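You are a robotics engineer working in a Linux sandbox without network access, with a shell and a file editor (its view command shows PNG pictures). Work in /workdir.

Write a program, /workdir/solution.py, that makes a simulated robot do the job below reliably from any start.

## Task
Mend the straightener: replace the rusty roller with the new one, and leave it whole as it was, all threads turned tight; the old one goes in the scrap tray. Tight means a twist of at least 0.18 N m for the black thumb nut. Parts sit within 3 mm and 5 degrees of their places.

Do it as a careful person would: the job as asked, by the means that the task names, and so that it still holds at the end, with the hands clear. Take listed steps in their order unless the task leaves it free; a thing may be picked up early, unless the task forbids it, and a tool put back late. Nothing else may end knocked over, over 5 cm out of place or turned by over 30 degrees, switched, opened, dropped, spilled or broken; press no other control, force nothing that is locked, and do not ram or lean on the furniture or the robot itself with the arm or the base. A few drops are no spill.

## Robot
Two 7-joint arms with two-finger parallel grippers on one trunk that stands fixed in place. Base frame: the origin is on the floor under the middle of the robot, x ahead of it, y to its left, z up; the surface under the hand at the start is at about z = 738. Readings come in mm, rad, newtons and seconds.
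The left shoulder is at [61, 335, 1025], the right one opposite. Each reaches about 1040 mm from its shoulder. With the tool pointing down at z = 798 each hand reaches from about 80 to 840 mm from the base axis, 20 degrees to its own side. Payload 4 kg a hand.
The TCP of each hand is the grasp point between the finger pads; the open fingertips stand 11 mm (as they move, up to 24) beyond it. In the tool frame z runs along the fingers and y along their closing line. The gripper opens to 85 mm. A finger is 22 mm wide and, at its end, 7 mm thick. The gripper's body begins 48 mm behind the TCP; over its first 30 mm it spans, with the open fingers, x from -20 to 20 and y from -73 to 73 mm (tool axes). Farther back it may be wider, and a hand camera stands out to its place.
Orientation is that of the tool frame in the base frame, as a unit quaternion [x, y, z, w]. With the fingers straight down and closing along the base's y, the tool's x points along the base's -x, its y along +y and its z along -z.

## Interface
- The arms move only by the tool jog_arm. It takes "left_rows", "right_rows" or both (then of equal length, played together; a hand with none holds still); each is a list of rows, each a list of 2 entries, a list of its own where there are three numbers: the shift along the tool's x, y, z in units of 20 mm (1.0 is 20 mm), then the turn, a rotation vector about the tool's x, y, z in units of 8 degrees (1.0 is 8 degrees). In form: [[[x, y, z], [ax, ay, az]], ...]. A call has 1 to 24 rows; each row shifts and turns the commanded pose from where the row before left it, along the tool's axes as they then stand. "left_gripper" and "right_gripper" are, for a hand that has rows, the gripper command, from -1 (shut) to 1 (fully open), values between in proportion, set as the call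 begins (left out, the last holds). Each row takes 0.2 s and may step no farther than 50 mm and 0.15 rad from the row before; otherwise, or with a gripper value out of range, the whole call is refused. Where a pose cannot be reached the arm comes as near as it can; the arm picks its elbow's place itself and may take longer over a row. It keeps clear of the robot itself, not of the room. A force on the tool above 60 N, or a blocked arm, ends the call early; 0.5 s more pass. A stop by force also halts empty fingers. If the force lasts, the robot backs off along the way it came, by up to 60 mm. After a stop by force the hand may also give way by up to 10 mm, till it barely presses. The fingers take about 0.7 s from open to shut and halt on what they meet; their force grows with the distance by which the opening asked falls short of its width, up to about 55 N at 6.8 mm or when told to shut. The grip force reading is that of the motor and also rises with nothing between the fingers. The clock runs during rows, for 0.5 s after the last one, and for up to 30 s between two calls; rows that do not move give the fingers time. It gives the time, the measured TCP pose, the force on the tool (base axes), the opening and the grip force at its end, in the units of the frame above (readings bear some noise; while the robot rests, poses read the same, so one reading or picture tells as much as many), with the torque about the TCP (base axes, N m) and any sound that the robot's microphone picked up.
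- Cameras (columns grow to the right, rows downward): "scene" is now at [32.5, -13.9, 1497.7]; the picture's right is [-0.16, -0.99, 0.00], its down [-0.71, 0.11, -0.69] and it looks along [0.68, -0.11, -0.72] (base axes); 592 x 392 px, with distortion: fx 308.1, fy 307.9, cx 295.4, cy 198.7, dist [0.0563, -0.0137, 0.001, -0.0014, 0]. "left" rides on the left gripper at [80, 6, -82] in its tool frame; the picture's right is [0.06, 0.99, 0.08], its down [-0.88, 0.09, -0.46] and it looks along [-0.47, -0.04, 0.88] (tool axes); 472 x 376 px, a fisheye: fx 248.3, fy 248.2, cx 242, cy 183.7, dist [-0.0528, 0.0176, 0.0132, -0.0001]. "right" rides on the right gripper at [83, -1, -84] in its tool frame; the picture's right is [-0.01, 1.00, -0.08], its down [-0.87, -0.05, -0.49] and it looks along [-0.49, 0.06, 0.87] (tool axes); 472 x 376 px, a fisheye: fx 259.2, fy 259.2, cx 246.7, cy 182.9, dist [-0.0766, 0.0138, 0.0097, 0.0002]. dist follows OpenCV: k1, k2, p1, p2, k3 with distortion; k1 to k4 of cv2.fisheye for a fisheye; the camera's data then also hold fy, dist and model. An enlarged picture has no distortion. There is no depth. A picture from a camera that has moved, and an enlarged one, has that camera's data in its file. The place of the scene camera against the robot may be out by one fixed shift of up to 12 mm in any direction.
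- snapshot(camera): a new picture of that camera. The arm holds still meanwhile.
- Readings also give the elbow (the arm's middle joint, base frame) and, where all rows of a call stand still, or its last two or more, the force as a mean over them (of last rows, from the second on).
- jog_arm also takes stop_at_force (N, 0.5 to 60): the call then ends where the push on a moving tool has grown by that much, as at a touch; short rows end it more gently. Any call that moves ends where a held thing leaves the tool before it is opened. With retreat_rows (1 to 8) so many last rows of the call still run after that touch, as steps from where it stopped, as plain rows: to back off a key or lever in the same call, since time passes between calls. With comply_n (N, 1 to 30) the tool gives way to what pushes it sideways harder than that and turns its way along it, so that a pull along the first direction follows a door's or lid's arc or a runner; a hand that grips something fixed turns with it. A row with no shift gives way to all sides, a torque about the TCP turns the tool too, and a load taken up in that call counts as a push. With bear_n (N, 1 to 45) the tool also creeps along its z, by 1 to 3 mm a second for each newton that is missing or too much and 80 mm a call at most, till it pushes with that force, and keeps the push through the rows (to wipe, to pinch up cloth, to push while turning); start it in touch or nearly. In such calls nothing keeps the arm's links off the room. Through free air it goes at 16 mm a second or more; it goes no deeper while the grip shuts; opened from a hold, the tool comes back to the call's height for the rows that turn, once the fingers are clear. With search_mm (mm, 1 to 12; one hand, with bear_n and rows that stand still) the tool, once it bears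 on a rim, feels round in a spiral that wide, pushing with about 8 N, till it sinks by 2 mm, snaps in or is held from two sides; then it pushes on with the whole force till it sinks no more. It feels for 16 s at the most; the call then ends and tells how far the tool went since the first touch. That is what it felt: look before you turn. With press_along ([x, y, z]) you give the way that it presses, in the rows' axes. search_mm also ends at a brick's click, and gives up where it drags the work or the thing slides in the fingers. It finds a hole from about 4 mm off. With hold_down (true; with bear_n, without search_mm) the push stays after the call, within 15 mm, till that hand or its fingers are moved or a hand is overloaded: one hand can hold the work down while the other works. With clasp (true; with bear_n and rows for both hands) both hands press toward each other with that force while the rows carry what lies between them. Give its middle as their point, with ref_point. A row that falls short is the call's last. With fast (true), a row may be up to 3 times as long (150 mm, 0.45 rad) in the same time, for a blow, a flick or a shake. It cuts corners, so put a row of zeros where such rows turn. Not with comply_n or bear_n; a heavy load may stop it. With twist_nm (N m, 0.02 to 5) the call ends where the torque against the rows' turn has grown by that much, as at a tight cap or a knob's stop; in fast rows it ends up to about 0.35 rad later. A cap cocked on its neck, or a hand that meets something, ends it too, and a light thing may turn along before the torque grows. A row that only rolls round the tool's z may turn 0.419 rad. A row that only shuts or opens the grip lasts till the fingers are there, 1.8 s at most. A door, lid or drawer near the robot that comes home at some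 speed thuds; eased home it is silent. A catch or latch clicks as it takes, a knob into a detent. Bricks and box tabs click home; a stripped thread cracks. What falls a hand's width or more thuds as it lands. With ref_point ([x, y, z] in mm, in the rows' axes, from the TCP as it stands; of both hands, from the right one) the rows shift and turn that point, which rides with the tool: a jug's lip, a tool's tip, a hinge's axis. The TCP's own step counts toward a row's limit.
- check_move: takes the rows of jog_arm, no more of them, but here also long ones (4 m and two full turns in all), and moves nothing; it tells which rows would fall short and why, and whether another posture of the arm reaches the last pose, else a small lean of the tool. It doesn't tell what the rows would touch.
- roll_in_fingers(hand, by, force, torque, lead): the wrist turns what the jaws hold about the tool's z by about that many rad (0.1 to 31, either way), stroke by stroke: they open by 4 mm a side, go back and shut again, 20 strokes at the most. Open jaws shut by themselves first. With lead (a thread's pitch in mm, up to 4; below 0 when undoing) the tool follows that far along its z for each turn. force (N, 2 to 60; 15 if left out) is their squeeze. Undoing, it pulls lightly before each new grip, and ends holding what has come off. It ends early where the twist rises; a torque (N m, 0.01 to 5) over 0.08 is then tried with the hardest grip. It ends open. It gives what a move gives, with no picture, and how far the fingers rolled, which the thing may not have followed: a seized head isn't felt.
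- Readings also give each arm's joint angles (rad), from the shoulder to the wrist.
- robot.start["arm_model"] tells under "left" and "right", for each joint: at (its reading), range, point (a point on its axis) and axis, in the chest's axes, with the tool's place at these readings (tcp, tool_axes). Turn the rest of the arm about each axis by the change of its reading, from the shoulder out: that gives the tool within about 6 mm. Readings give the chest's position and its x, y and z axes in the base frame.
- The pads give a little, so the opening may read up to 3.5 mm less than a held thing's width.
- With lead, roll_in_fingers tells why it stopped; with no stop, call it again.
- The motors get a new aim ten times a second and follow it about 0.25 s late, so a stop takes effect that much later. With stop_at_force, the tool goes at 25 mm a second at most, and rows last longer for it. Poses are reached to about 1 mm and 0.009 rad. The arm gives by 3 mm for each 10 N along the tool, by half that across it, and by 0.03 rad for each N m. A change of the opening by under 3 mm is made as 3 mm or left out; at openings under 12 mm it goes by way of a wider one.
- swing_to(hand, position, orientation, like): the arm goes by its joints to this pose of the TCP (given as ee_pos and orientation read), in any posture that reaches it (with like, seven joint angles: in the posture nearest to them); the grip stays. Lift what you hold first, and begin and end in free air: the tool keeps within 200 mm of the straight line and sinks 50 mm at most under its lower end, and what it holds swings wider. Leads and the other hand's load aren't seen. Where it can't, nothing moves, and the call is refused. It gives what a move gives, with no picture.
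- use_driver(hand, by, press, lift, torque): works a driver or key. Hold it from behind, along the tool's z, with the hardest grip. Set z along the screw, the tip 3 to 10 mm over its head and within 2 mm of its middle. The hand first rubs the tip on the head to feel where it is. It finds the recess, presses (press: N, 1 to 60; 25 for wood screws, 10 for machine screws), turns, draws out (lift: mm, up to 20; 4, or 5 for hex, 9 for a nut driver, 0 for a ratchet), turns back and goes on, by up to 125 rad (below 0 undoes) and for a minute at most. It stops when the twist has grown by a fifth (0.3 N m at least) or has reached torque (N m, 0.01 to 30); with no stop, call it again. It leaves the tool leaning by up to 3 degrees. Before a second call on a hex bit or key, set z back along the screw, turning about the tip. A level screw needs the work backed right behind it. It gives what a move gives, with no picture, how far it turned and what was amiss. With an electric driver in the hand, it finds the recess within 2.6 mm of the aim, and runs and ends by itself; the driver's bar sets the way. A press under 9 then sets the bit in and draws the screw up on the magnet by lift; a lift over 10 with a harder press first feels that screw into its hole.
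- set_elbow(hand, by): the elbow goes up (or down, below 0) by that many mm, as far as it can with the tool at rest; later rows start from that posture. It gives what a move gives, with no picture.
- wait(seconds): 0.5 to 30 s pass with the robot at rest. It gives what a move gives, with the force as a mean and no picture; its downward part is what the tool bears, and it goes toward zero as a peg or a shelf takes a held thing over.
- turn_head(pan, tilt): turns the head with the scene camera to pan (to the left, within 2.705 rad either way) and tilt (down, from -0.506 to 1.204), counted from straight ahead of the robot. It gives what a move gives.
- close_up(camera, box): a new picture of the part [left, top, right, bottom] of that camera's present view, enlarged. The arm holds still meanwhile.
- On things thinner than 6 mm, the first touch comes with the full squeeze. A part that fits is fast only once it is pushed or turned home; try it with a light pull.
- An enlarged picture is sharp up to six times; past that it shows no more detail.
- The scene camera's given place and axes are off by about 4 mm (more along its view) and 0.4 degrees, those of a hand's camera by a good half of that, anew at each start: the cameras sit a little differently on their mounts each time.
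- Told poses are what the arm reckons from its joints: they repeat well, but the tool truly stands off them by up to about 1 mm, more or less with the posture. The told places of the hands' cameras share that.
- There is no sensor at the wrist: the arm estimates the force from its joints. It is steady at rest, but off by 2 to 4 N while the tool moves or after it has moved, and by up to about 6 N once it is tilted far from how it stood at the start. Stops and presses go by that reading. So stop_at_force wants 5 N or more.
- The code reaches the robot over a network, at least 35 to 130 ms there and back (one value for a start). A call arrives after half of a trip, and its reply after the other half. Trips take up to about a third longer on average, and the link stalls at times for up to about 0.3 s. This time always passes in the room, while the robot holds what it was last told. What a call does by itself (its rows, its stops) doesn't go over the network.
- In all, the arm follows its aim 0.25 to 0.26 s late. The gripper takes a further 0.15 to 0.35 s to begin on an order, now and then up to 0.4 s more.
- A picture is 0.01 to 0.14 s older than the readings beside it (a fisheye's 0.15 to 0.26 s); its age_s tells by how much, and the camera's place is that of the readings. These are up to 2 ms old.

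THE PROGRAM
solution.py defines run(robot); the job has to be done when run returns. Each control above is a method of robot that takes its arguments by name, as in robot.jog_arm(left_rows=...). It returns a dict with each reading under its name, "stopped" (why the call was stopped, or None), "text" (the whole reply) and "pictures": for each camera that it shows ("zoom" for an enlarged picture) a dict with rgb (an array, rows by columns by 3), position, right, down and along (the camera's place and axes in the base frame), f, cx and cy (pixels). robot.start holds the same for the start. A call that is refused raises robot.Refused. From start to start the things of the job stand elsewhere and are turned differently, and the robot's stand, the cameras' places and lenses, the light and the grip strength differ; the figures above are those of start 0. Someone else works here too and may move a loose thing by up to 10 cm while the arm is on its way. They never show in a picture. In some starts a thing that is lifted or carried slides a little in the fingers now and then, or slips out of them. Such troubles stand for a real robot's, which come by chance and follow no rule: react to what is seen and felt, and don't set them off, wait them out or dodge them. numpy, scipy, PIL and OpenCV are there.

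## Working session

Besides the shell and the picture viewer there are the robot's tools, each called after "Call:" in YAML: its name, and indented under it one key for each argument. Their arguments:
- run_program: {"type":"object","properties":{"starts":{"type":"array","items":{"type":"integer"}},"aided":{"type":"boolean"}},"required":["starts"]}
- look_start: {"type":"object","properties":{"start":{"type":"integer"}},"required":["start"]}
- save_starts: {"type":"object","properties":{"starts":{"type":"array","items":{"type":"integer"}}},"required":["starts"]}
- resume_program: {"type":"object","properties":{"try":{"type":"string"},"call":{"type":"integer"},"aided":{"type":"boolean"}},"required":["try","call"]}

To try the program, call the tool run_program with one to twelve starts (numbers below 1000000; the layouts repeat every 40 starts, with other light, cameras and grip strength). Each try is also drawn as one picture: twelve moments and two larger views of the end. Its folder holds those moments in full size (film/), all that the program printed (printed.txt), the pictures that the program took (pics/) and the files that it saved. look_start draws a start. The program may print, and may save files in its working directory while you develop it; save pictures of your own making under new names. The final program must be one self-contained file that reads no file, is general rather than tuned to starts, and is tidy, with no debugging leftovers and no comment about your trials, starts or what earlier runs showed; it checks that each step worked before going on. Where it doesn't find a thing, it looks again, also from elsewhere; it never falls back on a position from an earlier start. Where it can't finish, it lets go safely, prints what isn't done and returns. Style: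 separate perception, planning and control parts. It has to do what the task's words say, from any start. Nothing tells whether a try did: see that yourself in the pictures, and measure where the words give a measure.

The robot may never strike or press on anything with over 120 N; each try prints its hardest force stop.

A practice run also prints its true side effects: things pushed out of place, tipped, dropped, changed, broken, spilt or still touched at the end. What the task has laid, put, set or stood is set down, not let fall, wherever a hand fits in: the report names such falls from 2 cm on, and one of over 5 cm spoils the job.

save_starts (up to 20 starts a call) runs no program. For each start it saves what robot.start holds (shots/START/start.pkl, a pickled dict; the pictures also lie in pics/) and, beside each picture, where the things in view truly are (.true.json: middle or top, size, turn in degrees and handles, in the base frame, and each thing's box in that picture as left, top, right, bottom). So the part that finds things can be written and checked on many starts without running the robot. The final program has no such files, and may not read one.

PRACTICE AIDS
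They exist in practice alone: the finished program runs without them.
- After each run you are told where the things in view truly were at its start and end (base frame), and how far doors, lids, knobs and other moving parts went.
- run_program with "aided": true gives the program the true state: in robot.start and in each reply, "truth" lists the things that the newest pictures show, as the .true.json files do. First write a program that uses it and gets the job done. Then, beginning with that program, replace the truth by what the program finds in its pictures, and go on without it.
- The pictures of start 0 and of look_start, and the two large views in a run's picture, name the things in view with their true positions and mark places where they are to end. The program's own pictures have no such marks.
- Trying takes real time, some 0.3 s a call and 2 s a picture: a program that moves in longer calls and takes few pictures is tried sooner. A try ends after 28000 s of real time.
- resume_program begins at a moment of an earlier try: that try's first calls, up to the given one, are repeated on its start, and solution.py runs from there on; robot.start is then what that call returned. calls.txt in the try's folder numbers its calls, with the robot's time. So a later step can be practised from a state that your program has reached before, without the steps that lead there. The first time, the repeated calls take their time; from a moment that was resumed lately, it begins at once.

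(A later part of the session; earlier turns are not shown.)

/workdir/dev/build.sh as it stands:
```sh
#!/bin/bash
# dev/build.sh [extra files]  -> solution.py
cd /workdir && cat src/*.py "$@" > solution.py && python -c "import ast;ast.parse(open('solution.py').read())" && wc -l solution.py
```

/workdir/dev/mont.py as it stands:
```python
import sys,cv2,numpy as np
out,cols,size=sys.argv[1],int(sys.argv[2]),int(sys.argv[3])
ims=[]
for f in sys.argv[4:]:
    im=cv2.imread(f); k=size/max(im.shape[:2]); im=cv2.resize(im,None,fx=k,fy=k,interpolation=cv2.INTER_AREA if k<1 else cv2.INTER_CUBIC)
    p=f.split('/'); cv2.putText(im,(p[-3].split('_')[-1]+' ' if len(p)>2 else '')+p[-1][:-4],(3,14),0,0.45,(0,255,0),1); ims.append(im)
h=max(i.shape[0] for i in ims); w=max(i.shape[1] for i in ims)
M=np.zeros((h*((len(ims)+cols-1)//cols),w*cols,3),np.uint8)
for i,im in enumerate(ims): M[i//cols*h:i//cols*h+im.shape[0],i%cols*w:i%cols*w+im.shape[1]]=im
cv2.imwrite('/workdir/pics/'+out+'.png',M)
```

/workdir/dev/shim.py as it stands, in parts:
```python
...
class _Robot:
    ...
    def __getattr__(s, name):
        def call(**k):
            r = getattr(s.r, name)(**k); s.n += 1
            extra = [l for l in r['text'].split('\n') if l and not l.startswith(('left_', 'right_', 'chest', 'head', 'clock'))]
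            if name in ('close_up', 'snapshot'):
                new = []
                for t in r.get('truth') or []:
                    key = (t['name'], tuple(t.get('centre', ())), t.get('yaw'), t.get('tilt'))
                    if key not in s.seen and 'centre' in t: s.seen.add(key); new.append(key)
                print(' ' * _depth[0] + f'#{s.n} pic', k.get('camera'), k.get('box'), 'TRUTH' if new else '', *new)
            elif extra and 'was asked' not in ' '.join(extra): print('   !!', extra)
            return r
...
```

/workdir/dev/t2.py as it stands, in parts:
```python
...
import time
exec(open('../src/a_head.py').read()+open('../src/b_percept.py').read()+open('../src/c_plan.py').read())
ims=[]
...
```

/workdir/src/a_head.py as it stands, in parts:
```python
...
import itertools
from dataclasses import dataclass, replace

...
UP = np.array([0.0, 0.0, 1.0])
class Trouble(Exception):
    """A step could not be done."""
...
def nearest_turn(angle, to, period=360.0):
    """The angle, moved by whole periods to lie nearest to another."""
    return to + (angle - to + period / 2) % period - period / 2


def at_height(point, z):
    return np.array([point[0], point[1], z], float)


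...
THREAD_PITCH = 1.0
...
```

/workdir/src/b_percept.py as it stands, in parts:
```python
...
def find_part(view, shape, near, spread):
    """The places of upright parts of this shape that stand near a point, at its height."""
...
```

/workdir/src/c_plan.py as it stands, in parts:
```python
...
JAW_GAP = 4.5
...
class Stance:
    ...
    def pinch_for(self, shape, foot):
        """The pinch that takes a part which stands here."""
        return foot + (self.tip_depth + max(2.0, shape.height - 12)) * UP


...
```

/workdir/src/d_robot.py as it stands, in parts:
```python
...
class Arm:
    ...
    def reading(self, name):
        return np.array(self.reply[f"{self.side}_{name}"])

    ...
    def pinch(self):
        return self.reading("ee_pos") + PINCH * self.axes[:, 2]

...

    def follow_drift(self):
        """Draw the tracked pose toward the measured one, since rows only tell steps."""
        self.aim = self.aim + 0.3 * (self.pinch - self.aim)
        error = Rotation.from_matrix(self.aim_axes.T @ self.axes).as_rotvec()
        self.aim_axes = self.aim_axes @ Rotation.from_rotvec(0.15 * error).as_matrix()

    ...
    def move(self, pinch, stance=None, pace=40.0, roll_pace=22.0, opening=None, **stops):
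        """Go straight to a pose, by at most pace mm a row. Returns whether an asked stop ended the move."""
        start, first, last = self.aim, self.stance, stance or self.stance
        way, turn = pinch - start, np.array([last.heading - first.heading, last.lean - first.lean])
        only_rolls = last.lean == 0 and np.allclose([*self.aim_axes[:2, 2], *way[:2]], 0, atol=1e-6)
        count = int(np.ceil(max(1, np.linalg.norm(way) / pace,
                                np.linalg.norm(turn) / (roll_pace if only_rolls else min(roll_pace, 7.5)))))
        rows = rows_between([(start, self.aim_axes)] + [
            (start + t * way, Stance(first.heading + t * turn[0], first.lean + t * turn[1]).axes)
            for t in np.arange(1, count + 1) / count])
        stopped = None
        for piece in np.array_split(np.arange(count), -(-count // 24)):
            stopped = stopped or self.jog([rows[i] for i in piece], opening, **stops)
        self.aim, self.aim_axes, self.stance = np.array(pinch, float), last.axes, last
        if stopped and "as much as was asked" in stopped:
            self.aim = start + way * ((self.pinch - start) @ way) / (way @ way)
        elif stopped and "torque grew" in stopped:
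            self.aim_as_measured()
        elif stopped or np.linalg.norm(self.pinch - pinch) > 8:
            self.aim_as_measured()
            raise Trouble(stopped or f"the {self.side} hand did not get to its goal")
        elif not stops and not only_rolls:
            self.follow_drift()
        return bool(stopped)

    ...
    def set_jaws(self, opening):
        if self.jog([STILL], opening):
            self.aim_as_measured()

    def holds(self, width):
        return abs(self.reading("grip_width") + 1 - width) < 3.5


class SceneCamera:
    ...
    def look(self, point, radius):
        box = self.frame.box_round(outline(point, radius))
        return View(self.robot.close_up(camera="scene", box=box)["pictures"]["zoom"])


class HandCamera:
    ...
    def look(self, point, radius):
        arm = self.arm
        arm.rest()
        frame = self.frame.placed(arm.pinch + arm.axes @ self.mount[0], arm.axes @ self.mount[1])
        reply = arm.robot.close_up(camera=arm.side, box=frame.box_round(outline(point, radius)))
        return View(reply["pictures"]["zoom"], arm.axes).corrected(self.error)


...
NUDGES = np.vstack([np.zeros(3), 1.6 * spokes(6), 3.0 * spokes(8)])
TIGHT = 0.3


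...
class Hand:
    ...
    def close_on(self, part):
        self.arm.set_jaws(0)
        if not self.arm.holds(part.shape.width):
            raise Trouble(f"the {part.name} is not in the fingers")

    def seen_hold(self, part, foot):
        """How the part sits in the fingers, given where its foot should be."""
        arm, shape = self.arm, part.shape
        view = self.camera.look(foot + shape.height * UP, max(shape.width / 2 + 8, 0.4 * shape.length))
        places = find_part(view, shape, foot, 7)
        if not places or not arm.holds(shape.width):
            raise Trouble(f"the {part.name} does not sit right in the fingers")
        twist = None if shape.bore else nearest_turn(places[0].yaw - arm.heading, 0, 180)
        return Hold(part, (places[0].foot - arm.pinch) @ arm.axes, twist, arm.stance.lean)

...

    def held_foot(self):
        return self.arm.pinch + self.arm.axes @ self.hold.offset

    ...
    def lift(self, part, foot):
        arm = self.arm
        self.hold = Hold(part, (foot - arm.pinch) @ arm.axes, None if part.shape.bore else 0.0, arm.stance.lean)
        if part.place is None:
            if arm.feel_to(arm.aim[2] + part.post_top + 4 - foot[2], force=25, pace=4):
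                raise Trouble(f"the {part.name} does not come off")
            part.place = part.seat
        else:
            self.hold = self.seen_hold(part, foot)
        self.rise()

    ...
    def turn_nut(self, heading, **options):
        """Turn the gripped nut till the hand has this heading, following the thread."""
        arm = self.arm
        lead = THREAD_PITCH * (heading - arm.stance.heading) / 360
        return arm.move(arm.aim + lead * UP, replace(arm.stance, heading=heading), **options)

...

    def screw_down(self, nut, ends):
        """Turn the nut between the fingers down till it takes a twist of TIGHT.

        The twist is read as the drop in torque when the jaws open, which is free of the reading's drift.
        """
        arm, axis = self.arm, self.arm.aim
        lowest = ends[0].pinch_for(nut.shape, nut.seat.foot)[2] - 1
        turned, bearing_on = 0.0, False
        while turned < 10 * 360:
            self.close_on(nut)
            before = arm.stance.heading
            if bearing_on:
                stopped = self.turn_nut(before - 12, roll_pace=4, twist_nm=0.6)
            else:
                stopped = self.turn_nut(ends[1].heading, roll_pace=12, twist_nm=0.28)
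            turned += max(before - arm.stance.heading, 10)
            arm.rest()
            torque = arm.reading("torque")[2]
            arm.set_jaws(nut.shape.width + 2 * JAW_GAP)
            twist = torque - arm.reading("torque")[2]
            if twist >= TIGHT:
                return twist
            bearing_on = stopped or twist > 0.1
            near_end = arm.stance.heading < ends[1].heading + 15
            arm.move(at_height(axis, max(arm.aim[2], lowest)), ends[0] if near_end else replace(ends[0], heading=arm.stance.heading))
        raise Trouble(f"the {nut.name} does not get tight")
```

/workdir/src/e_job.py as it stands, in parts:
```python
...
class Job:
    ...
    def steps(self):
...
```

```bash
cd /workdir && P=runs/015_start1/pics; python dev/mont.py m1 4 330 $P/008_zoom.png $P/017_zoom.png $P/030_zoom.png $P/217_zoom.png $P/233_zoom.png $P/256_zoom.png $P/279_zoom.png $P/302_zoom.png; grep TRUTH /tmp/p.txt | sed -n 4,40p | cut -c1-200
```

```text
    #77 pic right [204, 195, 283, 274] TRUTH ('black thumb nut', (428.0, 24.0, 756.0), 1.0, 0)
   #149 pic right [141, 42, 345, 245] TRUTH ('yellow top plate', (510.0, -64.0, 752.0), -95.0, 0) ('black thumb nut', (412.0, -138.0, 756.0), -11.0, 0)
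    #178 pic right [148, 61, 334, 246] TRUTH ('rusty roller', (613.0, 102.0, 968.0), 35.0, 2)
     #187 pic right [188, 96, 298, 206] TRUTH ('rusty roller', (653.0, 127.0, 758.0), 35.0, 0)
      #197 pic right [199, 221, 290, 312] TRUTH ('roller', (618.0, -100.0, 856.0), 4.0, 1)
    #206 pic right [204, 113, 282, 192] TRUTH ('roller', (649.0, -76.0, 785.0), -89.0, 0) ('brass spacer', (648.0, -76.0, 797.0), -90.0, 0) ('roller', (619.0, -100.0, 785.0), 4.0, 0)
     #209 pic right [188, 97, 295, 205] TRUTH ('brass spacer', (404.0, -66.0, 752.0), -55.0, 0)
      #219 pic right [205, 227, 284, 306] TRUTH ('brass spacer', (618.0, -101.0, 856.0), -95.0, 0)
    #228 pic right [205, 112, 283, 191] TRUTH ('brass spacer', (618.0, -101.0, 797.0), -95.0, 0)
      #241 pic right [105, 92, 383, 370] TRUTH ('yellow top plate', (635.0, -76.0, 856.0), -95.0, 0)
    #250 pic right [139, 40, 347, 248] TRUTH ('yellow top plate', (635.0, -76.0, 808.0), -95.0, 0)
     #259 pic right [206, 232, 286, 312] TRUTH ('black thumb nut', (428.0, 24.0, 756.0), 0.0, 0)
     #263 pic right [205, 229, 285, 309] TRUTH ('black thumb nut', (643.0, 6.0, 856.0), 96.0, 1)
```

View /workdir/pics/m1.png

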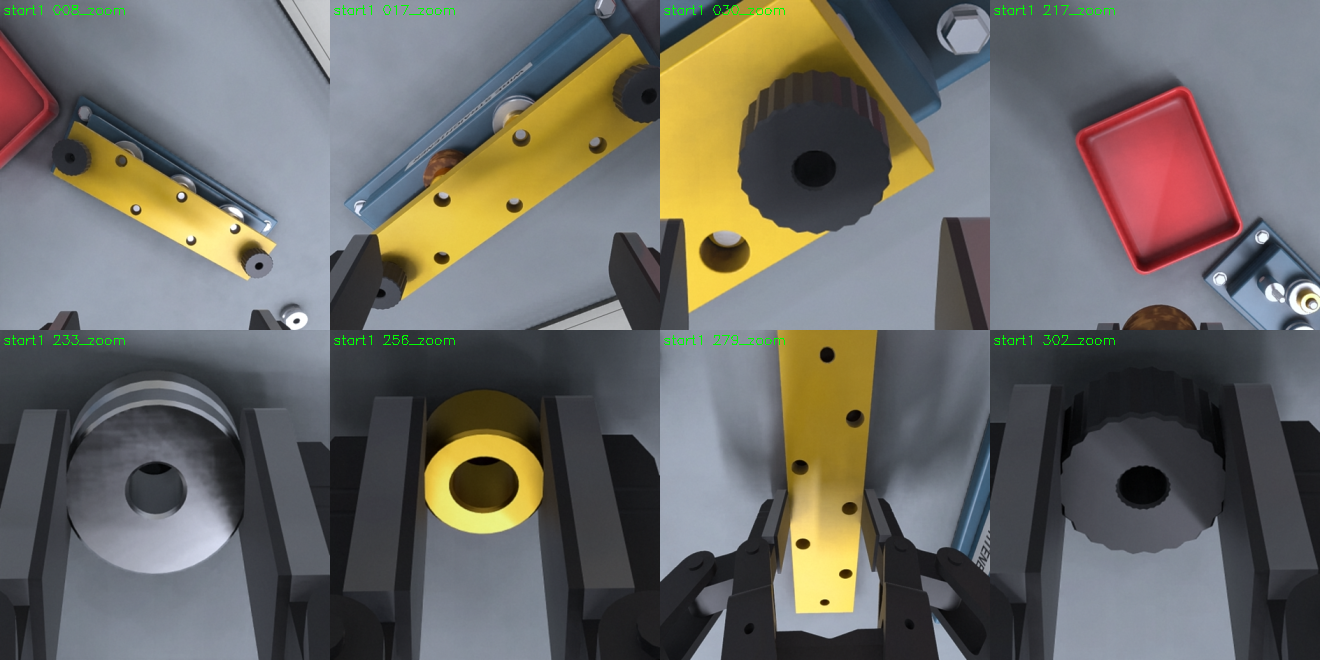

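```bash
cd /workdir && python - <<'E'
s=open('src/a_head.py').read()
s=s.replace("from dataclasses","from contextlib import suppress\nfrom dataclasses")
open('src/a_head.py','w').write(s)
s=open('src/d_robot.py').read()
s=s.replace('''        elif not stops and not only_rolls:
            self.follow_drift()
''','''        elif not stops:
            self.follow_drift(only_height=only_rolls)
''').replace('''    def follow_drift(self):
        """Draw the tracked pose toward the measured one, since rows only tell steps."""
''','''    def follow_drift(self, only_height):
        """Draw the tracked pose toward the measured one, since rows only tell steps."""
        if only_height:
            self.aim = at_height(self.aim, (self.aim[2] + self.pinch[2]) / 2)
            return
''').replace("only_rolls = last.lean == 0 and np.allclose(","only_rolls = turn[0] != 0 and last.lean == 0 and np.allclose(")
i=s.index('    def seen_hold'); j=s.index('    def held_foot')
s=s[:i]+'''    def seen_hold(self):
        """How the held part sits in the fingers now."""
        arm, shape = self.arm, self.hold.part.shape
        view = self.camera.look(self.held_foot() + shape.height * UP, max(shape.width / 2 + 8, 0.4 * shape.length))
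        places = find_part(view, shape, self.held_foot(), 7)
        if not places or not arm.holds(shape.width):
            raise Trouble(f"the {self.hold.part.name} does not sit right in the fingers")
        twist = None if shape.bore else nearest_turn(places[0].yaw - arm.heading, 0, 180)
        return replace(self.hold, offset=(places[0].foot - arm.pinch) @ arm.axes, twist=twist)

    def check_hold(self):
        seen = self.seen_hold()
        if np.linalg.norm(seen.offset - self.hold.offset) > 0.8:
            raise Trouble(f"the {seen.part.name} slid in the fingers")
        self.hold = seen

'''+s[j:]
s=s.replace("self.seen_hold(part, foot)","self.seen_hold()")
i=s.index('    def screw_down')
s=s[:i]+'''    def tighten(self, last_heading, idle_torque):
        """Turn on in small steps while the nut resists. Returns its mean twist, and whether that is surely enough."""
        twists = []
        while len(twists) < 6 or np.mean(twists[-6:]) > 0.1 and self.arm.stance.heading > last_heading:
            self.turn_nut(self.arm.stance.heading - 2.5, twist_nm=1.0)
            twists.append(self.arm.reading("torque")[2] - idle_torque)
            recent = twists[-6:]
            if len(recent) > 1 and np.mean(recent) - 3 * TORQUE_NOISE / len(recent) ** 0.5 > TIGHT:
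                return np.mean(recent), True
        return np.mean(twists[-6:]), False

    def screw_down(self, nut, ends):
        """Turn the nut between the fingers down till it is tight. Returns the twist that it took."""
        arm, axis = self.arm, self.arm.aim
        lowest = ends[0].pinch_for(nut.shape, nut.seat.foot)[2] - 1
        turned, resists, idle_torques = 0.0, False, [0.0]
        while turned < 10 * 360:
            self.close_on(nut)
            before = arm.stance.heading
            if resists or self.turn_nut(ends[1].heading, roll_pace=14 if turned < 4 * 360 else 7, twist_nm=0.3):
                twist, tight = self.tighten(ends[1].heading, np.mean(idle_torques))
                resists = twist > 0.1
                if tight:
                    arm.set_jaws(nut.shape.width + 2 * JAW_GAP)
                    return twist
            turned += before - arm.stance.heading
            arm.set_jaws(nut.shape.width + 2 * JAW_GAP)
            arm.move(at_height(axis, max(axis[2] - THREAD_PITCH * turned / 360, lowest)), ends[0])
            idle_torques.append(arm.reading("torque")[2])
        raise Trouble(f"the {nut.name} does not get tight")


'''
s=s.replace("TIGHT = 0.3\n","TIGHT, TORQUE_NOISE = 0.26, 0.09\n")
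open('src/d_robot.py','w').write(s)
s=open('dev/shim.py').read()
s=s.replace("not l.startswith(('left_', 'right_',","not l.startswith(('left_', 'right_', 'left joints', 'right joints',")
open('dev/shim.py','w').write(s)
E
dev/build.sh dev/shim.py
```

```text
1313 solution.py
```

Call:
run_program:
  starts: [0,2,3,4]
  aided: true

```text
start 0: the program ran to its end; ended at 843 s after 456 calls; force stops 0; side effects: none; picture: runs/016_start0/film.png
truly, at the start (base frame, mm): roller middle [671.0, -329.0, 745.0], turned -80.0 degrees; roller middle [684.0, -141.0, 775.0], turned -102.0 degrees; roller middle [672.0, -192.0, 775.0], turned -102.0 degrees; yellow top plate middle [691.0, -169.0, 798.0], turned -102.0 degrees; black thumb nut middle [709.0, -90.0, 813.0], turned -167.0 degrees; black thumb nut middle [674.0, -249.0, 813.0], turned 63.0 degrees; scrap top [807.0, -26.0, 742.0], turned -90.0 degrees
truly, at the end (base frame, mm): roller middle [716.0, -120.0, 775.0], turned -9.0 degrees; roller middle [705.0, -172.0, 775.0], turned -102.0 degrees; roller middle [693.0, -224.0, 775.0], turned -102.0 degrees; brass spacer middle [693.0, -224.0, 787.0], turned -102.0 degrees; roller middle [684.0, -141.0, 775.0], turned -102.0 degrees; roller middle [672.0, -192.0, 775.0], turned -102.0 degrees; yellow top plate middle [691.0, -169.0, 798.0], turned -102.0 degrees; black thumb nut middle [709.0, -90.0, 812.0], turned -109.0 degrees; black thumb nut middle [674.0, -249.0, 812.0], turned -120.0 degrees; rusty roller middle [807.0, -25.0, 749.0], turned -143.0 degrees; scrap top [807.0, -26.0, 742.0], turned -90.0 degrees
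z 0.26 w 22.7 
    #437 817s mv [ 673.9 -248.8  814.8] S(33,0) e [-0.1  0.1 -0. ] [ 0.1  0.1 -0.7] F [-1.2  1.1  0.4] Tz 0.39 w 22.7 
    #438 818s mv [ 673.9 -248.8  814.8] S(31,0) e [-0.1  0.1 -0. ] [ 0.1  0.1 -0.7] F [-0.1  0.   0.8] Tz 0.28 w 22.7 
    #439 819s mv [ 673.9 -248.8  814.8] S(28,0) e [-0.1  0.1 -0.1] [ 0.1  0.1 -0.8] F [-1.1 -0.1  0.2] Tz 0.33 w 22.7 
    #440 820s mv [ 673.9 -248.8  814.8] S(26,0) e [-0.1  0.1 -0.1] [ 0.1  0.1 -0.7] F [-0.5 -0.2  0.4] Tz 0.45 w 22.7 
    #441 820s mv [ 673.9 -248.8  814.8] S(23,0) e [-0.1  0.1 -0.1] [ 0.1  0.1 -0.6] F [0.  0.3 0.4] Tz 0.29 w 22.7 
    #442 821s mv [ 673.9 -248.8  814.8] S(21,0) e [-0.1  0.1 -0.1] [ 0.1  0.1 -0.6] F [-0.8  0.2  0.4] Tz 0.52 w 22.7 
    #443 822s mv [ 673.9 -248.8  814.8] S(18,0) e [-0.1  0.1 -0.1] [-0.   0.1 -0.8] F [-0.2  0.8  0.5] Tz 0.33 w 22.7 
    #444 823s mv [ 673.9 -248.8  814.8] S(16,0) e [-0.2  0.1 -0.1] [ 0.1  0.1 -0.9] F [-1.1  0.7  0.6] Tz 0.46 w 22.7 
    #445 823s mv [ 673.9 -248.8  814.8] S(13,0) e [-0.1  0.2 -0.1] [-0.   0.1 -0.9] F [-0.8  1.3  0.1] Tz 0.4 w 22.7 
    #446 824s mv [ 673.9 -248.8  814.8] S(11,0) e [-0.1  0.2 -0.1] [-0.   0.1 -0.9] F [-0.1  1.4  0.2] Tz 0.5 w 23.0 
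   = tighten  -> [0.38,True] (0.1s)
   #447 825s jaws 32 w 32.8 0.1 F [-0.3  1.3  0.5] Tz 0.5 -0.01 
  = screw_down  -> 0.38 (0.2s)
  > sight_nut right second thumb nut [S(118,0),S(-102,0)]
   #448 826s mv [ 673.9 -248.8  850.3] S(11,0) e [-0.4  0.  -0.5] [ 0.1  0.1 -0. ] F [-0.5  1.7 -0.3] Tz 0.07 w 32.8 
   #449 830s mv [ 674.  -248.3  850.3] S(118,0) e [-0.1 -0.9 -0.4] [-0.2 -0.  -0.2] F [-0.1  1.1  0. ] Tz 0.02 w 32.8 
   #451 pic right [196, 152, 274, 230] TRUTH ('black thumb nut', (674.0, -249.0, 812.0), -120.0, 0)
   = find_rings view black [674.04, -248.28, 820.26] 8 -> [[673.89, -248.5, 820.26]] (0.0s)
   #453 838s mv [ 674.  -248.3  850.3] S(-102,0) e [ 0.1 -0.6  0.6] [ 0.2 -0.1 -0.1] F [-0.8  2.  -0.3] Tz 0.0 w 32.8 
   #455 pic right [196, 153, 275, 232] 
   = find_rings view black [674.04, -248.28, 820.26] 8 -> [[673.94, -248.71, 820.26]] (0.0s)
   = crossing_of_sights [[view,[673.89, -248.5, 820.26]],[view,[673.94, -248.71, 820.26]]] -> [673.95, -248.6, 820.08] (0.0s)
  = sight_nut  -> [673.95, -248.6, 820.08] (0.1s)
The second thumb nut is down and tight with 0.38 N m.
= attempt  -> True (0.5s)
> park 
 > park left
 > park right
  #456 844s mv [ 275. -360. 1045.] S(0,0) e [ 0.6 -1.8  0.5] [ 0.1  0.1 -0.5] F [0.3 0.9 0.3] Tz 0.01 w 32.8 
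The straightener is mended.

start 2: the program ran to its end; ended at 898 s after 467 calls; force stops 0; side effects: none; picture: runs/016_start2/film.png
truly, at the start (base frame, mm): roller middle [815.0, -249.0, 739.0], turned -138.0 degrees; roller middle [669.0, -99.0, 769.0], turned -81.0 degrees; roller middle [676.0, -151.0, 769.0], turned -81.0 degrees; yellow top plate middle [686.0, -123.0, 793.0], turned -81.0 degrees; black thumb nut middle [674.0, -43.0, 806.0], turned -81.0 degrees; black thumb nut middle [698.0, -204.0, 807.0], turned 122.0 degrees; scrap top [796.0, 185.0, 736.0], turned -86.0 degrees; scrap tray middle [796.0, 185.0, 747.0], turned -86.0 degrees
truly, at the end (base frame, mm): roller middle [692.0, -69.0, 769.0], turned -81.0 degrees; roller middle [700.0, -121.0, 769.0], turned -136.0 degrees; roller middle [707.0, -173.0, 769.0], turned -81.0 degrees; roller middle [669.0, -99.0, 769.0], turned -81.0 degrees; brass spacer middle [669.0, -99.0, 781.0], turned -81.0 degrees; roller middle [676.0, -151.0, 769.0], turned -81.0 degrees; brass spacer middle [676.0, -151.0, 781.0], turned -81.0 degrees; yellow top plate middle [687.0, -123.0, 793.0], turned -81.0 degrees; black thumb nut middle [674.0, -43.0, 806.0], turned 90.0 degrees; black thumb nut middle [698.0, -204.0, 806.0], turned 51.0 degrees; rusty roller middle [796.0, 186.0, 743.0], turned -21.0 degrees; scrap top [796.0, 185.0, 736.0], turned -86.0 degrees
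.7 
    #448 873s mv [ 698.  -204.2  810.3] S(71,-0) e [-0.1 -0.   0. ] [-0.1  0.1 -0.1] F [ 3.8 -0.4  1.6] Tz 0.25 w 23.7 
    #449 874s mv [ 698.  -204.2  810.3] S(68,-0) e [-0.1 -0.1 -0.1] [ 0.  -0.1 -0.2] F [-5.7  1.4  2.3] Tz 0.17 w 23.7 
    #450 874s mv [ 698.  -204.2  810.3] S(66,-0) e [-0.1  0.  -0.1] [-0.2 -0.1 -0.5] F [ 2.9 -1.5  0.5] Tz 0.37 w 23.7 
    #451 875s mv [ 698.  -204.2  810.3] S(63,-0) e [-0.1  0.  -0.2] [-0.2  0.  -0.4] F [1.8 1.1 2. ] Tz 0.41 w 23.7 
    #452 876s mv [ 698.  -204.2  810.3] S(61,-0) e [-0.2  0.  -0.2] [-0.2 -0.1 -0.4] F [2.1 0.  0.7] Tz 0.4 w 23.7 
    #453 876s mv [ 698.  -204.2  810.3] S(58,-0) e [-0.1  0.  -0.3] [-0.1  0.2 -0.5] F [-1.4 -1.8  1.2] Tz -0.09 w 23.7 
    #454 877s mv [ 698.  -204.2  810.2] S(56,-0) e [-0.2  0.  -0.2] [ 0.1  0.2 -0.5] F [-1.7  2.2  2.8] Tz 0.49 w 23.7 
    #455 878s mv [ 698.  -204.2  810.2] S(53,-0) e [-0.2  0.2 -0.1] [-0.   0.3 -0.7] F [-0.3  0.9  1.1] Tz 0.56 w 23.7 
    #456 879s mv [ 698.  -204.2  810.2] S(51,-0) e [-0.2  0.1 -0.2] [ 0.   0.2 -0.7] F [-0.1  1.3  1.7] Tz 0.58 w 23.7 
    #457 880s mv [ 698.  -204.2  810.2] S(48,-0) e [-0.2  0.1 -0.2] [ 0.   0.2 -0.7] F [-0.9  1.8  1.7] Tz 0.56 w 23.7 
   = tighten  -> [0.38,True] (0.0s)
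   #458 882s jaws 32 w 32.0 0.1 F [-0.3  1.8  0.8] Tz 0.56 -0.04 
  = screw_down  -> 0.38 (0.2s)
  > sight_nut right second thumb nut [S(121,0),S(-99,0)]
   #459 882s mv [ 698.  -204.2  844.7] S(48,-0) e [-0.7 -0.6  0.6] [ 0.   0.2 -0.1] F [0.3 0.9 0.2] Tz -0.02 w 32.0 
   #460 885s mv [ 697.9 -203.5  844.7] S(121,0) e [-0.1 -0.   0. ] [-0.4 -0.   0. ] F [-0.3  0.1  0. ] Tz 0.06 w 32.0 
   #462 pic right [204, 175, 282, 254] TRUTH ('black thumb nut', (698.0, -204.0, 806.0), 51.0, 0)
   = find_rings view black [697.92, -203.54, 814.66] 8 -> [[697.89, -203.34, 814.66]] (0.0s)
   #464 893s mv [ 697.9 -203.5  844.7] S(-99,0) e [-0.4  0.3 -0.1] [ 0.2 -0.1 -0. ] F [-0.8  0.9  0.5] Tz 0.15 w 32.0 
   #466 pic right [204, 174, 283, 252] 
   = find_rings view black [697.92, -203.54, 814.66] 8 -> [[698.0, -203.82, 814.66]] (0.0s)
   = crossing_of_sights [[view,[697.89, -203.34, 814.66]],[view,[698.0, -203.82, 814.66]]] -> [698.04, -203.57, 814.23] (0.0s)
  = sight_nut  -> [698.04, -203.57, 814.23] (0.1s)
The second thumb nut is down and tight with 0.38 N m.
= attempt  -> True (0.5s)
> park 
 > park left
 > park right
  #467 898s mv [ 275. -360. 1045.] S(0,0) e [-0.5 -0.4 -1.9] [-0.1  0.3 -0.3] F [-0.4  1.1 -0.7] Tz 0.08 w 32.0 
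The straightener is mended.

start 3: the program ran to its end; ended at 1015 s after 533 calls; force stops 0; side effects: none; picture: runs/016_start3/film.png
truly, at the start (base frame, mm): roller middle [588.0, -109.0, 772.0], turned -97.0 degrees; roller middle [645.0, -242.0, 739.0], turned -63.0 degrees; yellow top plate middle [599.0, -139.0, 798.0], turned -97.0 degrees; black thumb nut middle [610.0, -51.0, 813.0], turned 68.0 degrees; black thumb nut middle [589.0, -227.0, 814.0], turned 135.0 degrees; rusty roller middle [581.0, -166.0, 772.0], turned -97.0 degrees; scrap top [678.0, 137.0, 735.0], turned -108.0 degrees; scrap tray middle [678.0, 137.0, 746.0], turned -108.0 degrees
truly, at the end (base frame, mm): roller middle [607.0, -198.0, 772.0], turned -97.0 degrees; roller middle [588.0, -109.0, 772.0], turned -97.0 degrees; brass spacer middle [588.0, -109.0, 785.0], turned -97.0 degrees; roller middle [581.0, -166.0, 772.0], turned -64.0 degrees; brass spacer middle [581.0, -167.0, 785.0], turned -98.0 degrees; yellow top plate middle [600.0, -139.0, 798.0], turned -97.0 degrees; black thumb nut middle [610.0, -51.0, 812.0], turned -99.0 degrees; black thumb nut middle [589.0, -227.0, 812.0], turned -125.0 degrees; rusty roller middle [675.0, 139.0, 743.0], turned -10.0 degrees; scrap top [678.0, 137.0, 735.0], turned -108.0 degrees
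 #514 990s mv [ 589.8 -228.5  817.7] S(99,-0) e [-0.7 -0.4 -0.3] [ 0.  -0.1 -0.6] F [3.6 0.2 1.8] Tz 0.22 w 25.6 
    #515 990s mv [ 589.8 -228.5  817.7] S(96,-0) e [-0.7 -0.3 -0.4] [ 0.1  0.  -0.7] F [-2.8 -0.3  3.9] Tz -0.12 w 25.6 
    #516 991s mv [ 589.8 -228.5  817.7] S(94,-0) e [-0.8 -0.3 -0.5] [ 0.1  0.  -0.8] F [4.3 0.6 2.6] Tz 0.35 w 25.6 
    #517 992s mv [ 589.8 -228.5  817.6] S(91,-0) e [-0.9 -0.3 -0.4] [ 0.2 -0.1 -0.8] F [-1.9 -0.2  1.2] Tz 0.07 w 25.6 
    #518 993s mv [ 589.8 -228.5  817.6] S(89,-0) e [-0.9 -0.3 -0.4] [ 0.1 -0.1 -0.3] F [-3.6 -0.9  1.3] Tz 0.04 w 25.6 
    #519 994s mv [ 589.8 -228.5  817.6] S(86,-0) e [-1.  -0.4 -0.4] [ 0.2  0.  -0.7] F [-1.3 -1.3  2. ] Tz 0.49 w 25.6 
    #520 995s mv [ 589.8 -228.5  817.6] S(84,-0) e [-1.1 -0.5 -0.4] [ 0.2 -0.1 -1. ] F [-1.7  2.   1.4] Tz 0.39 w 25.6 
    #521 996s mv [ 589.8 -228.5  817.6] S(81,-0) e [-1.1 -0.5 -0.4] [ 0.2 -0.2 -0.8] F [-6.4  2.8  0.8] Tz 0.21 w 25.6 
    #522 996s mv [ 589.8 -228.5  817.6] S(79,-0) e [-1.2 -0.5 -0.4] [ 0.3  0.1 -1. ] F [-6.4  1.8  0.8] Tz 0.37 w 25.6 
    #523 997s mv [ 589.8 -228.5  817.6] S(76,-0) e [-1.2 -0.4 -0.5] [ 0.2  0.2 -1.1] F [-1.2  0.   0.3] Tz 0.47 w 25.6 
   = tighten  -> [0.43,True] (0.0s)
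   #524 1000s jaws 34 w 33.9 0.0 F [0.5 0.1 0.9] Tz 0.47 -0.18 
  = screw_down  -> 0.43 (0.3s)
  > sight_nut right second thumb nut [S(121,0),S(-99,0)]
   #525 1000s mv [ 589.8 -228.5  852.2] S(76,-0) e [-0.9 -0.5  0.8] [-0.2  0.4 -0.3] F [1.4 0.2 2. ] Tz -0.11 w 33.9 
   #526 1002s mv [ 588.6 -226.9  852.2] S(121,0) e [ 0.7 -0.2  0.2] [-0.4  0.1 -0.3] F [ 0.7 -1.1  2.1] Tz -0.14 w 33.9 
   #528 pic right [196, 181, 275, 259] TRUTH ('black thumb nut', (589.0, -227.0, 812.0), -125.0, 0)
   = find_rings view black [588.63, -226.94, 822.25] 8 -> [[588.96, -226.66, 822.25]] (0.0s)
   #530 1011s mv [ 588.6 -226.9  852.2] S(-99,0) e [-0.1  0.5  0.4] [ 0.1  0.2 -0. ] F [ 0.7 -0.3  2.1] Tz -0.17 w 33.9 
   #532 pic right [197, 181, 276, 259] 
   = find_rings view black [588.63, -226.94, 822.25] 8 -> [[588.76, -227.14, 822.25]] (0.0s)
   = crossing_of_sights [[view,[588.96, -226.66, 822.25]],[view,[588.76, -227.14, 822.25]]] -> [588.94, -226.88, 821.82] (0.0s)
  = sight_nut  -> [588.94, -226.88, 821.82] (0.1s)
The second thumb nut is down and tight with 0.43 N m.
= attempt  -> True (0.9s)
> park 
 > park left
 > park right
  #533 1015s mv [ 275. -360. 1045.] S(0,0) e [-0.6 -1.7  0. ] [ 0.3  0.  -0.1] F [0.3 0.6 0.1] Tz -0.01 w 33.9 
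The straightener is mended.

start 4: the program ran to its end; ended at 1056 s after 592 calls; force stops 0; side effects: none; picture: runs/016_start4/film.png
truly, at the start (base frame, mm): roller middle [627.0, -54.0, 741.0], turned 51.0 degrees; roller middle [706.0, -66.0, 771.0], turned -99.0 degrees; brass spacer middle [706.0, -66.0, 783.0], turned -99.0 degrees; roller middle [697.0, -118.0, 771.0], turned -99.0 degrees; yellow top plate middle [715.0, -95.0, 794.0], turned -99.0 degrees; black thumb nut middle [728.0, -15.0, 808.0], turned -99.0 degrees; black thumb nut middle [701.0, -175.0, 809.0], turned 118.0 degrees; scrap top [727.0, 162.0, 738.0], turned -90.0 degrees; scrap tray middle [727.0, 162.0, 749.0], turned -90.0 degrees
truly, at the end (base frame, mm): roller middle [737.0, -45.0, 771.0], turned 98.0 degrees; roller middle [720.0, -149.0, 771.0], turned -99.0 degrees; roller middle [706.0, -66.0, 771.0], turned -99.0 degrees; brass spacer middle [706.0, -66.0, 783.0], turned -99.0 degrees; roller middle [697.0, -118.0, 771.0], turned -99.0 degrees; yellow top plate middle [715.0, -94.0, 794.0], turned -100.0 degrees; black thumb nut middle [728.0, -15.0, 808.0], turned -128.0 degrees; black thumb nut middle [701.0, -175.0, 808.0], turned -84.0 degrees; rusty roller middle [725.0, 163.0, 745.0], turned -106.0 degrees; scrap top [727.0, 162.0, 738.0], turned -90.0 degrees
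9  811.4] S(-59,-0) e [ 0.2  0.1 -0.5] [-0.1  0.  -1.3] F [-0.2  0.7  1.5] Tz 0.4 w 23.2 
    #573 1028s mv [ 700.4 -173.9  811.4] S(-61,-0) e [ 0.2  0.1 -0.7] [-0.1  0.  -1.3] F [ 0.2 -2.9 -0.2] Tz 0.54 w 23.2 
    #574 1028s mv [ 700.4 -173.9  811.3] S(-64,-0) e [ 0.2  0.1 -0.6] [-0.1  0.1 -1.1] F [-1.3 -1.   0.1] Tz 0.2 w 23.2 
    #575 1030s mv [ 700.4 -173.9  811.3] S(-66,-0) e [ 0.2  0.2 -0.6] [-0.1  0.1 -0.6] F [-0.7 -0.6 -0.3] Tz 0.22 w 23.2 
    #576 1031s mv [ 700.4 -173.9  811.3] S(-69,-0) e [ 0.2  0.2 -0.6] [-0.2  0.2 -1.3] F [-2.5  0.2 -1. ] Tz 0.33 w 23.2 
    #577 1031s mv [ 700.4 -173.9  811.3] S(-71,-0) e [ 0.3  0.2 -0.6] [-0.2  0.2 -1.4] F [-1.8  0.6 -0.5] Tz 0.37 w 23.2 
    #578 1032s mv [ 700.4 -173.9  811.3] S(-74,-0) e [ 0.4  0.2 -0.6] [-0.1  0.3 -1.4] F [-1.6 -0.6 -1.9] Tz 0.26 w 23.2 
    #579 1033s mv [ 700.4 -173.9  811.3] S(-76,-0) e [ 0.4  0.2 -0.5] [-0.1  0.3 -1.5] F [-1.9 -1.9 -1.1] Tz 0.28 w 23.5 
    #580 1034s mv [ 700.4 -173.9  811.3] S(-79,-0) e [ 0.4  0.1 -0.5] [-0.2  0.4 -1.6] F [-2.3 -2.2 -0.8] Tz 0.4 w 23.5 
    #581 1034s mv [ 700.4 -173.9  811.3] S(-81,-0) e [ 0.5  0.1 -0.5] [-0.1  0.4 -1.6] F [ 0.6 -0.6 -0.5] Tz 0.78 w 23.5 
   = tighten  -> [0.43,True] (0.0s)
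   #582 1036s jaws 32 w 31.9 0.0 F [-0.3  0.3 -0.2] Tz 0.78 0.02 
  = screw_down  -> 0.43 (0.2s)
  > sight_nut right second thumb nut [S(124,0),S(-96,0)]
   #583 1037s mv [ 700.4 -173.9  846.3] S(-81,-0) e [-0.5 -1.3  0. ] [ 0.1 -0.1 -0.2] F [ 1.3 -0.6 -0.4] Tz 0.0 w 31.9 
   #585 1044s mv [ 701.2 -174.8  846.3] S(124,0) e [-0.6  0.5  0.2] [-0.1 -0.1 -0.4] F [ 0.2 -0.3  0.4] Tz -0.14 w 31.9 
   #587 pic right [194, 170, 275, 251] TRUTH ('black thumb nut', (701.0, -175.0, 808.0), -84.0, 0)
   = find_rings view black [701.25, -174.82, 816.29] 8 -> [[701.47, -174.69, 816.29]] (0.0s)
   #589 1052s mv [ 701.2 -174.8  846.3] S(-96,0) e [-0.9  0.6 -0.5] [ 0.   0.3 -0.6] F [ 0.7 -0.4 -0.4] Tz -0.03 w 31.9 
   #591 pic right [192, 168, 273, 249] 
   = find_rings view black [701.25, -174.82, 816.29] 8 -> [[700.99, -174.74, 816.29]] (0.0s)
   = crossing_of_sights [[view,[701.47, -174.69, 816.29]],[view,[700.99, -174.74, 816.29]]] -> [701.22, -174.69, 816.31] (0.0s)
  = sight_nut  -> [701.22, -174.69, 816.31] (0.1s)
The second thumb nut is down and tight with 0.43 N m.
= attempt  -> True (0.5s)
> park 
 > park left
 > park right
  #592 1056s mv [ 275. -360. 1045.] S(0,0) e [ 0.2 -2.3 -1.8] [ 0.3  0.3 -0.7] F [-0.1  0.  -1.3] Tz -0.19 w 31.9 
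The straightener is mended.
```

```bash
cd /workdir; for s in 0 2 3 4; do echo "=== $s"; grep -E "^While|^The |^Not|!!|= tighten|seen_hold  ->" runs/016_start$s/printed.txt | cut -c1-200; done; ls -la --time-style=full-iso runs/016_start*/printed.txt
```

```text
=== 0
    = seen_hold  -> Hold([-4.18 -0.01 10.59],None) (0.0s)
    = seen_hold  -> Hold([-0.06  0.17  9.08],None) (0.0s)
     = seen_hold  -> Hold([0.41 0.18 9.08],None) (0.0s)
    = seen_hold  -> Hold([-0.83  0.17  7.89],None) (0.0s)
     = seen_hold  -> Hold([-0.45  0.19  7.89],None) (0.0s)
    = seen_hold  -> Hold([-1.09 -0.31  8.59],-0.15) (0.1s)
     = seen_hold  -> Hold([-0.9   0.22  8.58],-0.08) (0.1s)
     = seen_hold  -> Hold([-0.56 -0.28  8.58],-0.08) (0.1s)
     = seen_hold  -> Hold([-0.6   0.11  8.58],-0.07) (0.1s)
     = seen_hold  -> Hold([-0.37  0.    8.58],-0.09) (0.1s)
     = seen_hold  -> Hold([-0.6   0.2   8.58],-0.08) (0.1s)
    = seen_hold  -> Hold([-0.31  0.11 11.88],None) (0.0s)
    = seen_hold  -> Hold([-0.34  0.2  11.88],None) (0.0s)
   !! ['stopped in row 10 (right hand): the torque grew by the amount asked; the commanded pose is now the measured one']
   = tighten  -> [0.39,True] (0.0s)
The first thumb nut is down and tight with 0.39 N m.
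    = seen_hold  -> Hold([-0.2  -0.08 11.28],None) (0.0s)
    = seen_hold  -> Hold([ 0.07  0.06 11.28],None) (0.0s)
   !! ['stopped in row 10 (right hand): the torque grew by the amount asked; the commanded pose is now the measured one']
   = tighten  -> [0.38,True] (0.1s)
The second thumb nut is down and tight with 0.38 N m.
The straightener is mended.
=== 2
    = seen_hold  -> Hold([-1.47 -2.1  10.66],None) (0.0s)
While trying to put the rusty roller in the scrap tray: the fingers can't get at the rusty roller
    = seen_hold  -> Hold([-1.02 -1.76  9.65],None) (0.0s)
    = seen_hold  -> Hold([-1.55 -0.29  9.36],None) (0.0s)
     = seen_hold  -> Hold([-1.58 -0.01  9.36],None) (0.0s)
    = seen_hold  -> Hold([-0.07  0.03  8.36],None) (0.0s)
     = seen_hold  -> Hold([-0.47  0.01  8.36],None) (0.0s)
    = seen_hold  -> Hold([ 0.12 -0.37  7.96],0.1) (0.1s)
   !! ['stopped in row 3 (right hand): the held thing left the tool; the commanded pose is now the measured one']
While trying to put the top plate on: stopped in row 3 (right hand): the held thing left the tool; the commanded pose is now the measured one
    = seen_hold  -> Hold([-0.44 -0.05  8.16],-0.06) (0.1s)
     = seen_hold  -> Hold([-0.49 -0.38  8.16],-0.08) (0.1s)
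    = seen_hold  -> Hold([ 1.09 -0.16 11.66],None) (0.0s)
    = seen_hold  -> Hold([ 0.93 -0.3  11.66],None) (0.0s)
   !! ['stopped in row 8 (right hand): the torque grew by the amount asked; the commanded pose is now the measured one']
   = tighten  -> [0.48,True] (0.0s)
The first thumb nut is down and tight with 0.48 N m.
    = seen_hold  -> Hold([ 0.18 -0.17 12.46],None) (0.0s)
    = seen_hold  -> Hold([ 0.57 -0.16 12.46],None) (0.0s)
   !! ['stopped in row 8 (right hand): the torque grew by the amount asked; the commanded pose is now the measured one']
   = tighten  -> [0.38,True] (0.0s)
The second thumb nut is down and tight with 0.38 N m.
The straightener is mended.
=== 3
While trying to put the rusty roller in the scrap tray: the rusty roller does not sit right in the fingers
    = seen_hold  -> Hold([ 4.37  0.67 10.01],None) (0.0s)
    = seen_hold  -> Hold([-0.56  0.12  9.21],None) (0.0s)
     = seen_hold  -> Hold([-0.47  0.07  9.21],None) (0.0s)
    = seen_hold  -> Hold([ 0.42 -0.03  8.11],None) (0.0s)
     = seen_hold  -> Hold([0.75 0.06 8.11],None) (0.0s)
    = seen_hold  -> Hold([-0.7  -0.58  7.71],-0.11) (0.1s)
     = seen_hold  -> Hold([-0.39 -0.37  7.71],-0.15) (0.1s)
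    = seen_hold  -> Hold([ 0.07  0.03 12.31],None) (0.0s)
    = seen_hold  -> Hold([ 0.32 -0.15 12.3 ],None) (0.0s)
   !! ['stopped in row 5 (right hand): the torque grew by the amount asked; the commanded pose is now the measured one']
   = tighten  -> [0.01,False] (0.0s)
   !! ['stopped in row 11 (right hand): the torque grew by the amount asked; the commanded pose is now the measured one']
   = tighten  -> [-0.00,False] (0.0s)
   !! ['stopped in row 5 (right hand): the torque grew by the amount asked; the commanded pose is now the measured one']
   = tighten  -> [0.42,True] (0.0s)
The first thumb nut is down and tight with 0.42 N m.
    = seen_hold  -> Hold([ 0.06 -0.2  13.21],None) (0.0s)
    = seen_hold  -> Hold([ 0.97  0.02 13.2 ],None) (0.0s)
While trying to screw the second thumb nut tight: the second thumb nut slid in the fingers
    = seen_hold  -> Hold([ 0.93 -0.25 13.31],None) (0.0s)
    = seen_hold  -> Hold([ 1.22 -0.13 13.3 ],None) (0.0s)
   !! ['stopped in row 3 (right hand): the torque grew by the amount asked; the commanded pose is now the measured one']
   = tighten  -> [-0.01,False] (0.0s)
   !! ['stopped in row 3 (right hand): the torque grew by the amount asked; the commanded pose is now the measured one']
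   = tighten  -> [0.43,True] (0.0s)
The second thumb nut is down and tight with 0.43 N m.
The straightener is mended.
=== 4
    = seen_hold  -> Hold([1.25 2.11 7.79],None) (0.0s)
    = seen_hold  -> Hold([-0.83  0.44 10.35],None) (0.0s)
     = seen_hold  -> Hold([-0.9   0.58 10.33],None) (0.0s)
While trying to put the spacer on: the spacer is not in the fingers
    = seen_hold  -> Hold([-0.74  0.04  9.83],None) (0.0s)
     = seen_hold  -> Hold([-0.73  0.31  9.83],None) (0.0s)
    = seen_hold  -> Hold([-0.7  -0.03  8.8 ],-0.15) (0.1s)
     = seen_hold  -> Hold([-0.28  0.19  8.8 ],-0.19) (0.1s)
    = seen_hold  -> Hold([-1.72  0.42 12.81],None) (0.0s)
    = seen_hold  -> Hold([-1.91  0.42 12.77],None) (0.0s)
   !! ['stopped in row 16 (right hand): the torque grew by the amount asked; the commanded pose is now the measured one']
   = tighten  -> [0.12,False] (0.0s)
   = tighten  -> [-0.01,False] (0.0s)
   !! ['stopped in row 15 (right hand): the torque grew by the amount asked; the commanded pose is now the measured one']
   = tighten  -> [0.12,False] (0.0s)
   = tighten  -> [-0.01,False] (0.0s)
   !! ['stopped in row 16 (right hand): the torque grew by the amount asked; the commanded pose is now the measured one']
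   = tighten  -> [0.16,False] (0.0s)
   = tighten  -> [0.01,False] (0.0s)
   !! ['stopped in row 16 (right hand): the torque grew by the amount asked; the commanded pose is now the measured one']
   = tighten  -> [0.17,False] (0.0s)
   = tighten  -> [-0.03,False] (0.0s)
   !! ['stopped in row 18 (right hand): the torque grew by the amount asked; the commanded pose is now the measured one']
   = tighten  -> [0.23,False] (0.0s)
   = tighten  -> [0.39,True] (0.0s)
The first thumb nut is down and tight with 0.39 N m.
    = seen_hold  -> Hold([ 1.21  0.93 12.1 ],None) (0.0s)
    = seen_hold  -> Hold([ 0.89  0.39 12.1 ],None) (0.0s)
   !! ['stopped in row 9 (right hand): the torque grew by the amount asked; the commanded pose is now the measured one']
   = tighten  -> [0.43,True] (0.0s)
The second thumb nut is down and tight with 0.43 N m.
The straightener is mended.
-rw-r--r-- 1 agent agent 63800 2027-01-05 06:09:22.505958816 +0000 runs/016_start0/printed.txt
-rw-r--r-- 1 agent agent 68462 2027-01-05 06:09:28.078038125 +0000 runs/016_start2/printed.txt
-rw-r--r-- 1 agent agent 74331 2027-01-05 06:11:13.301963489 +0000 runs/016_start3/printed.txt
-rw-r--r-- 1 agent agent 84467 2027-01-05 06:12:37.298748006 +0000 runs/016_start4/printed.txt
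```

```bash
cd /workdir && cat > dev/tq.py <<'E'
import re,sys
for f in sys.argv[1:]:
    print('==',f); on=False
    for l in open(f+'/printed.txt'):
        if '> screw_down' in l: on=True; row=[]; fine=False
        if '> tighten' in l: fine=True; row.append('\n     [')
        if '= tighten' in l: fine=False; row.append('] '+l.split('->')[1].split('(')[0]+'\n   ')
        if on and ' mv ' in l:
            m=re.search(r'S\((-?\d+),(-?\d+)\) e \[(.*?)\] \[(.*?)\] F \[(.*?)\] Tz (\S+) w (\S+)',l)
            row.append(f"{float(m[6])*100:.0f}/{-float(m[4].split()[2])*10:.0f}" if fine else f"{m[1]}:{float(m[6])*100:.0f}"+('!' if 'torque' in l else ''))
        if on and ('= screw_down' in l or l.startswith('While')): on=False; print('  ',' '.join(row))
E
python dev/tq.py runs/016_start*
```

```text
== runs/016_start0
   -90:0 130:4 -90:-2 130:-6 -90:8 130:0 -90:2 130:2 -90:7 130:9 -90:-5 130:-5 -90:-3 130:12 -90:6 130:-6 -90:0 130:3 -90:6 130:4 68:-13! 
     [ 21/11 9/10 24/11 28/11 42/11 28/11 59/12 64/13 ]  [0.39,True] 
   
   -102:6 118:2 -102:3 118:8 -102:2 118:-4 -102:-1 118:2 -102:2 118:13 -102:3 118:4 -102:3 118:7 -102:-13 118:12 -102:4 118:-2 -102:11 118:0 58:0! 
     [ 19/4 24/3 1/4 12/5 8/5 36/3 30/6 18/6 26/6 39/7 28/7 33/8 45/7 29/6 52/6 33/8 46/9 40/9 50/9 ]  [0.38,True] 
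   
== runs/016_start2
   -85:11 135:-2 -85:6 135:4 -85:6 135:11 -85:8 135:5 -85:-4 135:-2 -85:4 135:-8 -85:1 135:5 -85:5 135:6 -85:1 135:4 86:17! 
     [ 50/10 51/11 ]  [0.48,True] 
   
   -99:-2 121:0 -99:8 121:7 -99:4 121:11 -99:13 121:2 -99:5 121:-3 -99:-1 121:4 -99:1 121:12 -99:5 121:2 -99:-6 121:-3 76:-13! 
     [ 24/3 25/1 17/2 37/5 41/4 40/4 -9/5 49/5 56/7 58/7 56/7 ]  [0.38,True] 
   
== runs/016_start3
   -83:-19 137:-9 -83:-12 137:-2 -83:-14 137:-15 -83:-18 137:-4 -83:2 137:-19 -83:2 137:-7 -83:-8 137:-10 -83:3 137:-11 2:-3! 
     [ -9/1 -3/3 -15/1 -4/1 -3/1 -10/3 ]  [0.01,False] 
    137:-9 -83:-6 137:-5 -83:3 137:-15 -44:-1! 
     [ -2/-2 -12/-0 -3/-0 -14/-1 -3/-3 -20/-1 ]  [-0.00,False] 
    137:-16 113:-17! 
     [ 4/10 32/9 32/11 3/10 48/13 29/9 20/13 64/13 ]  [0.42,True] 
   
   -99:10 121:-11 -99:-16 121:-6 -99:-11 121:-17 -99:-1 121:-14 -99:-24 121:-16 -99:-5 121:1 -99:-15 121:-15 -6:-17! 
     [ -7/3 -11/2 -18/5 -15/2 -9/3 -4/2 ]  [-0.01,False] 
    121:-10 -99:3 121:-14 -99:-9 121:-3 -99:-14 121:-13 -99:-11 121:-17 111:-24! 
     [ 8/4 -40/5 15/4 18/7 22/6 -12/7 35/8 7/8 4/3 49/7 39/10 21/8 37/10 47/11 ]  [0.43,True] 
   
== runs/016_start4
   -35:7 85:-19 -35:10 85:-24 -35:5 85:-5 -35:3 85:-1 -27:-3! 
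     [ 9/-1 3/0 1/-0 5/1 -5/4 1/3 ]  [0.12,False] 
    85:-20 
     [ -28/-0 -13/1 -7/4 -19/1 5/2 -10/3 ]  [-0.01,False] 
    85:-8 -35:5 85:6 -35:2 85:-7 -19:-2! 
     [ -8/5 -3/3 10/6 4/3 8/2 4/4 -1/3 ]  [0.12,False] 
    85:-6 
     [ -12/4 -11/3 1/3 -16/5 -8/4 -9/3 ]  [-0.01,False] 
    85:-16 -31:11! 
     [ 11/3 4/1 17/3 14/-0 1/4 -3/0 ]  [0.16,False] 
    85:-11 
     [ -2/2 4/-0 -6/-0 -10/1 -16/2 -17/1 ]  [0.01,False] 
    85:-14 -35:14 85:-3 -35:2 85:-8 -35:19! 
     [ 15/3 4/3 2/4 9/4 8/4 7/5 ]  [0.17,False] 
    85:-10 
     [ -3/-1 -13/2 -18/-1 -14/1 -12/-1 -10/3 ]  [-0.03,False] 
    85:-1 -35:4 85:-12 -35:14 85:-8 -34:3! 
     [ 18/4 4/2 0/3 9/4 24/3 29/4 ]  [0.23,False] 
    85:-16 
     [ 6/5 29/4 21/6 36/7 5/6 37/8 -6/7 -5/8 48/10 31/10 51/9 -3/12 59/12 ]  [0.39,True] 
   
   -96:-5 124:1 -96:-8 124:-9 -96:-5 124:0 -96:2 124:2 -96:-3 124:1 -96:-2 124:0 -96:-4 124:-6 -96:-14 124:-9 -44:-19! 
     [ 26/9 43/10 9/10 26/11 19/10 40/13 54/13 20/11 22/6 33/13 37/14 26/14 28/15 40/16 78/16 ]  [0.43,True] 
   
```

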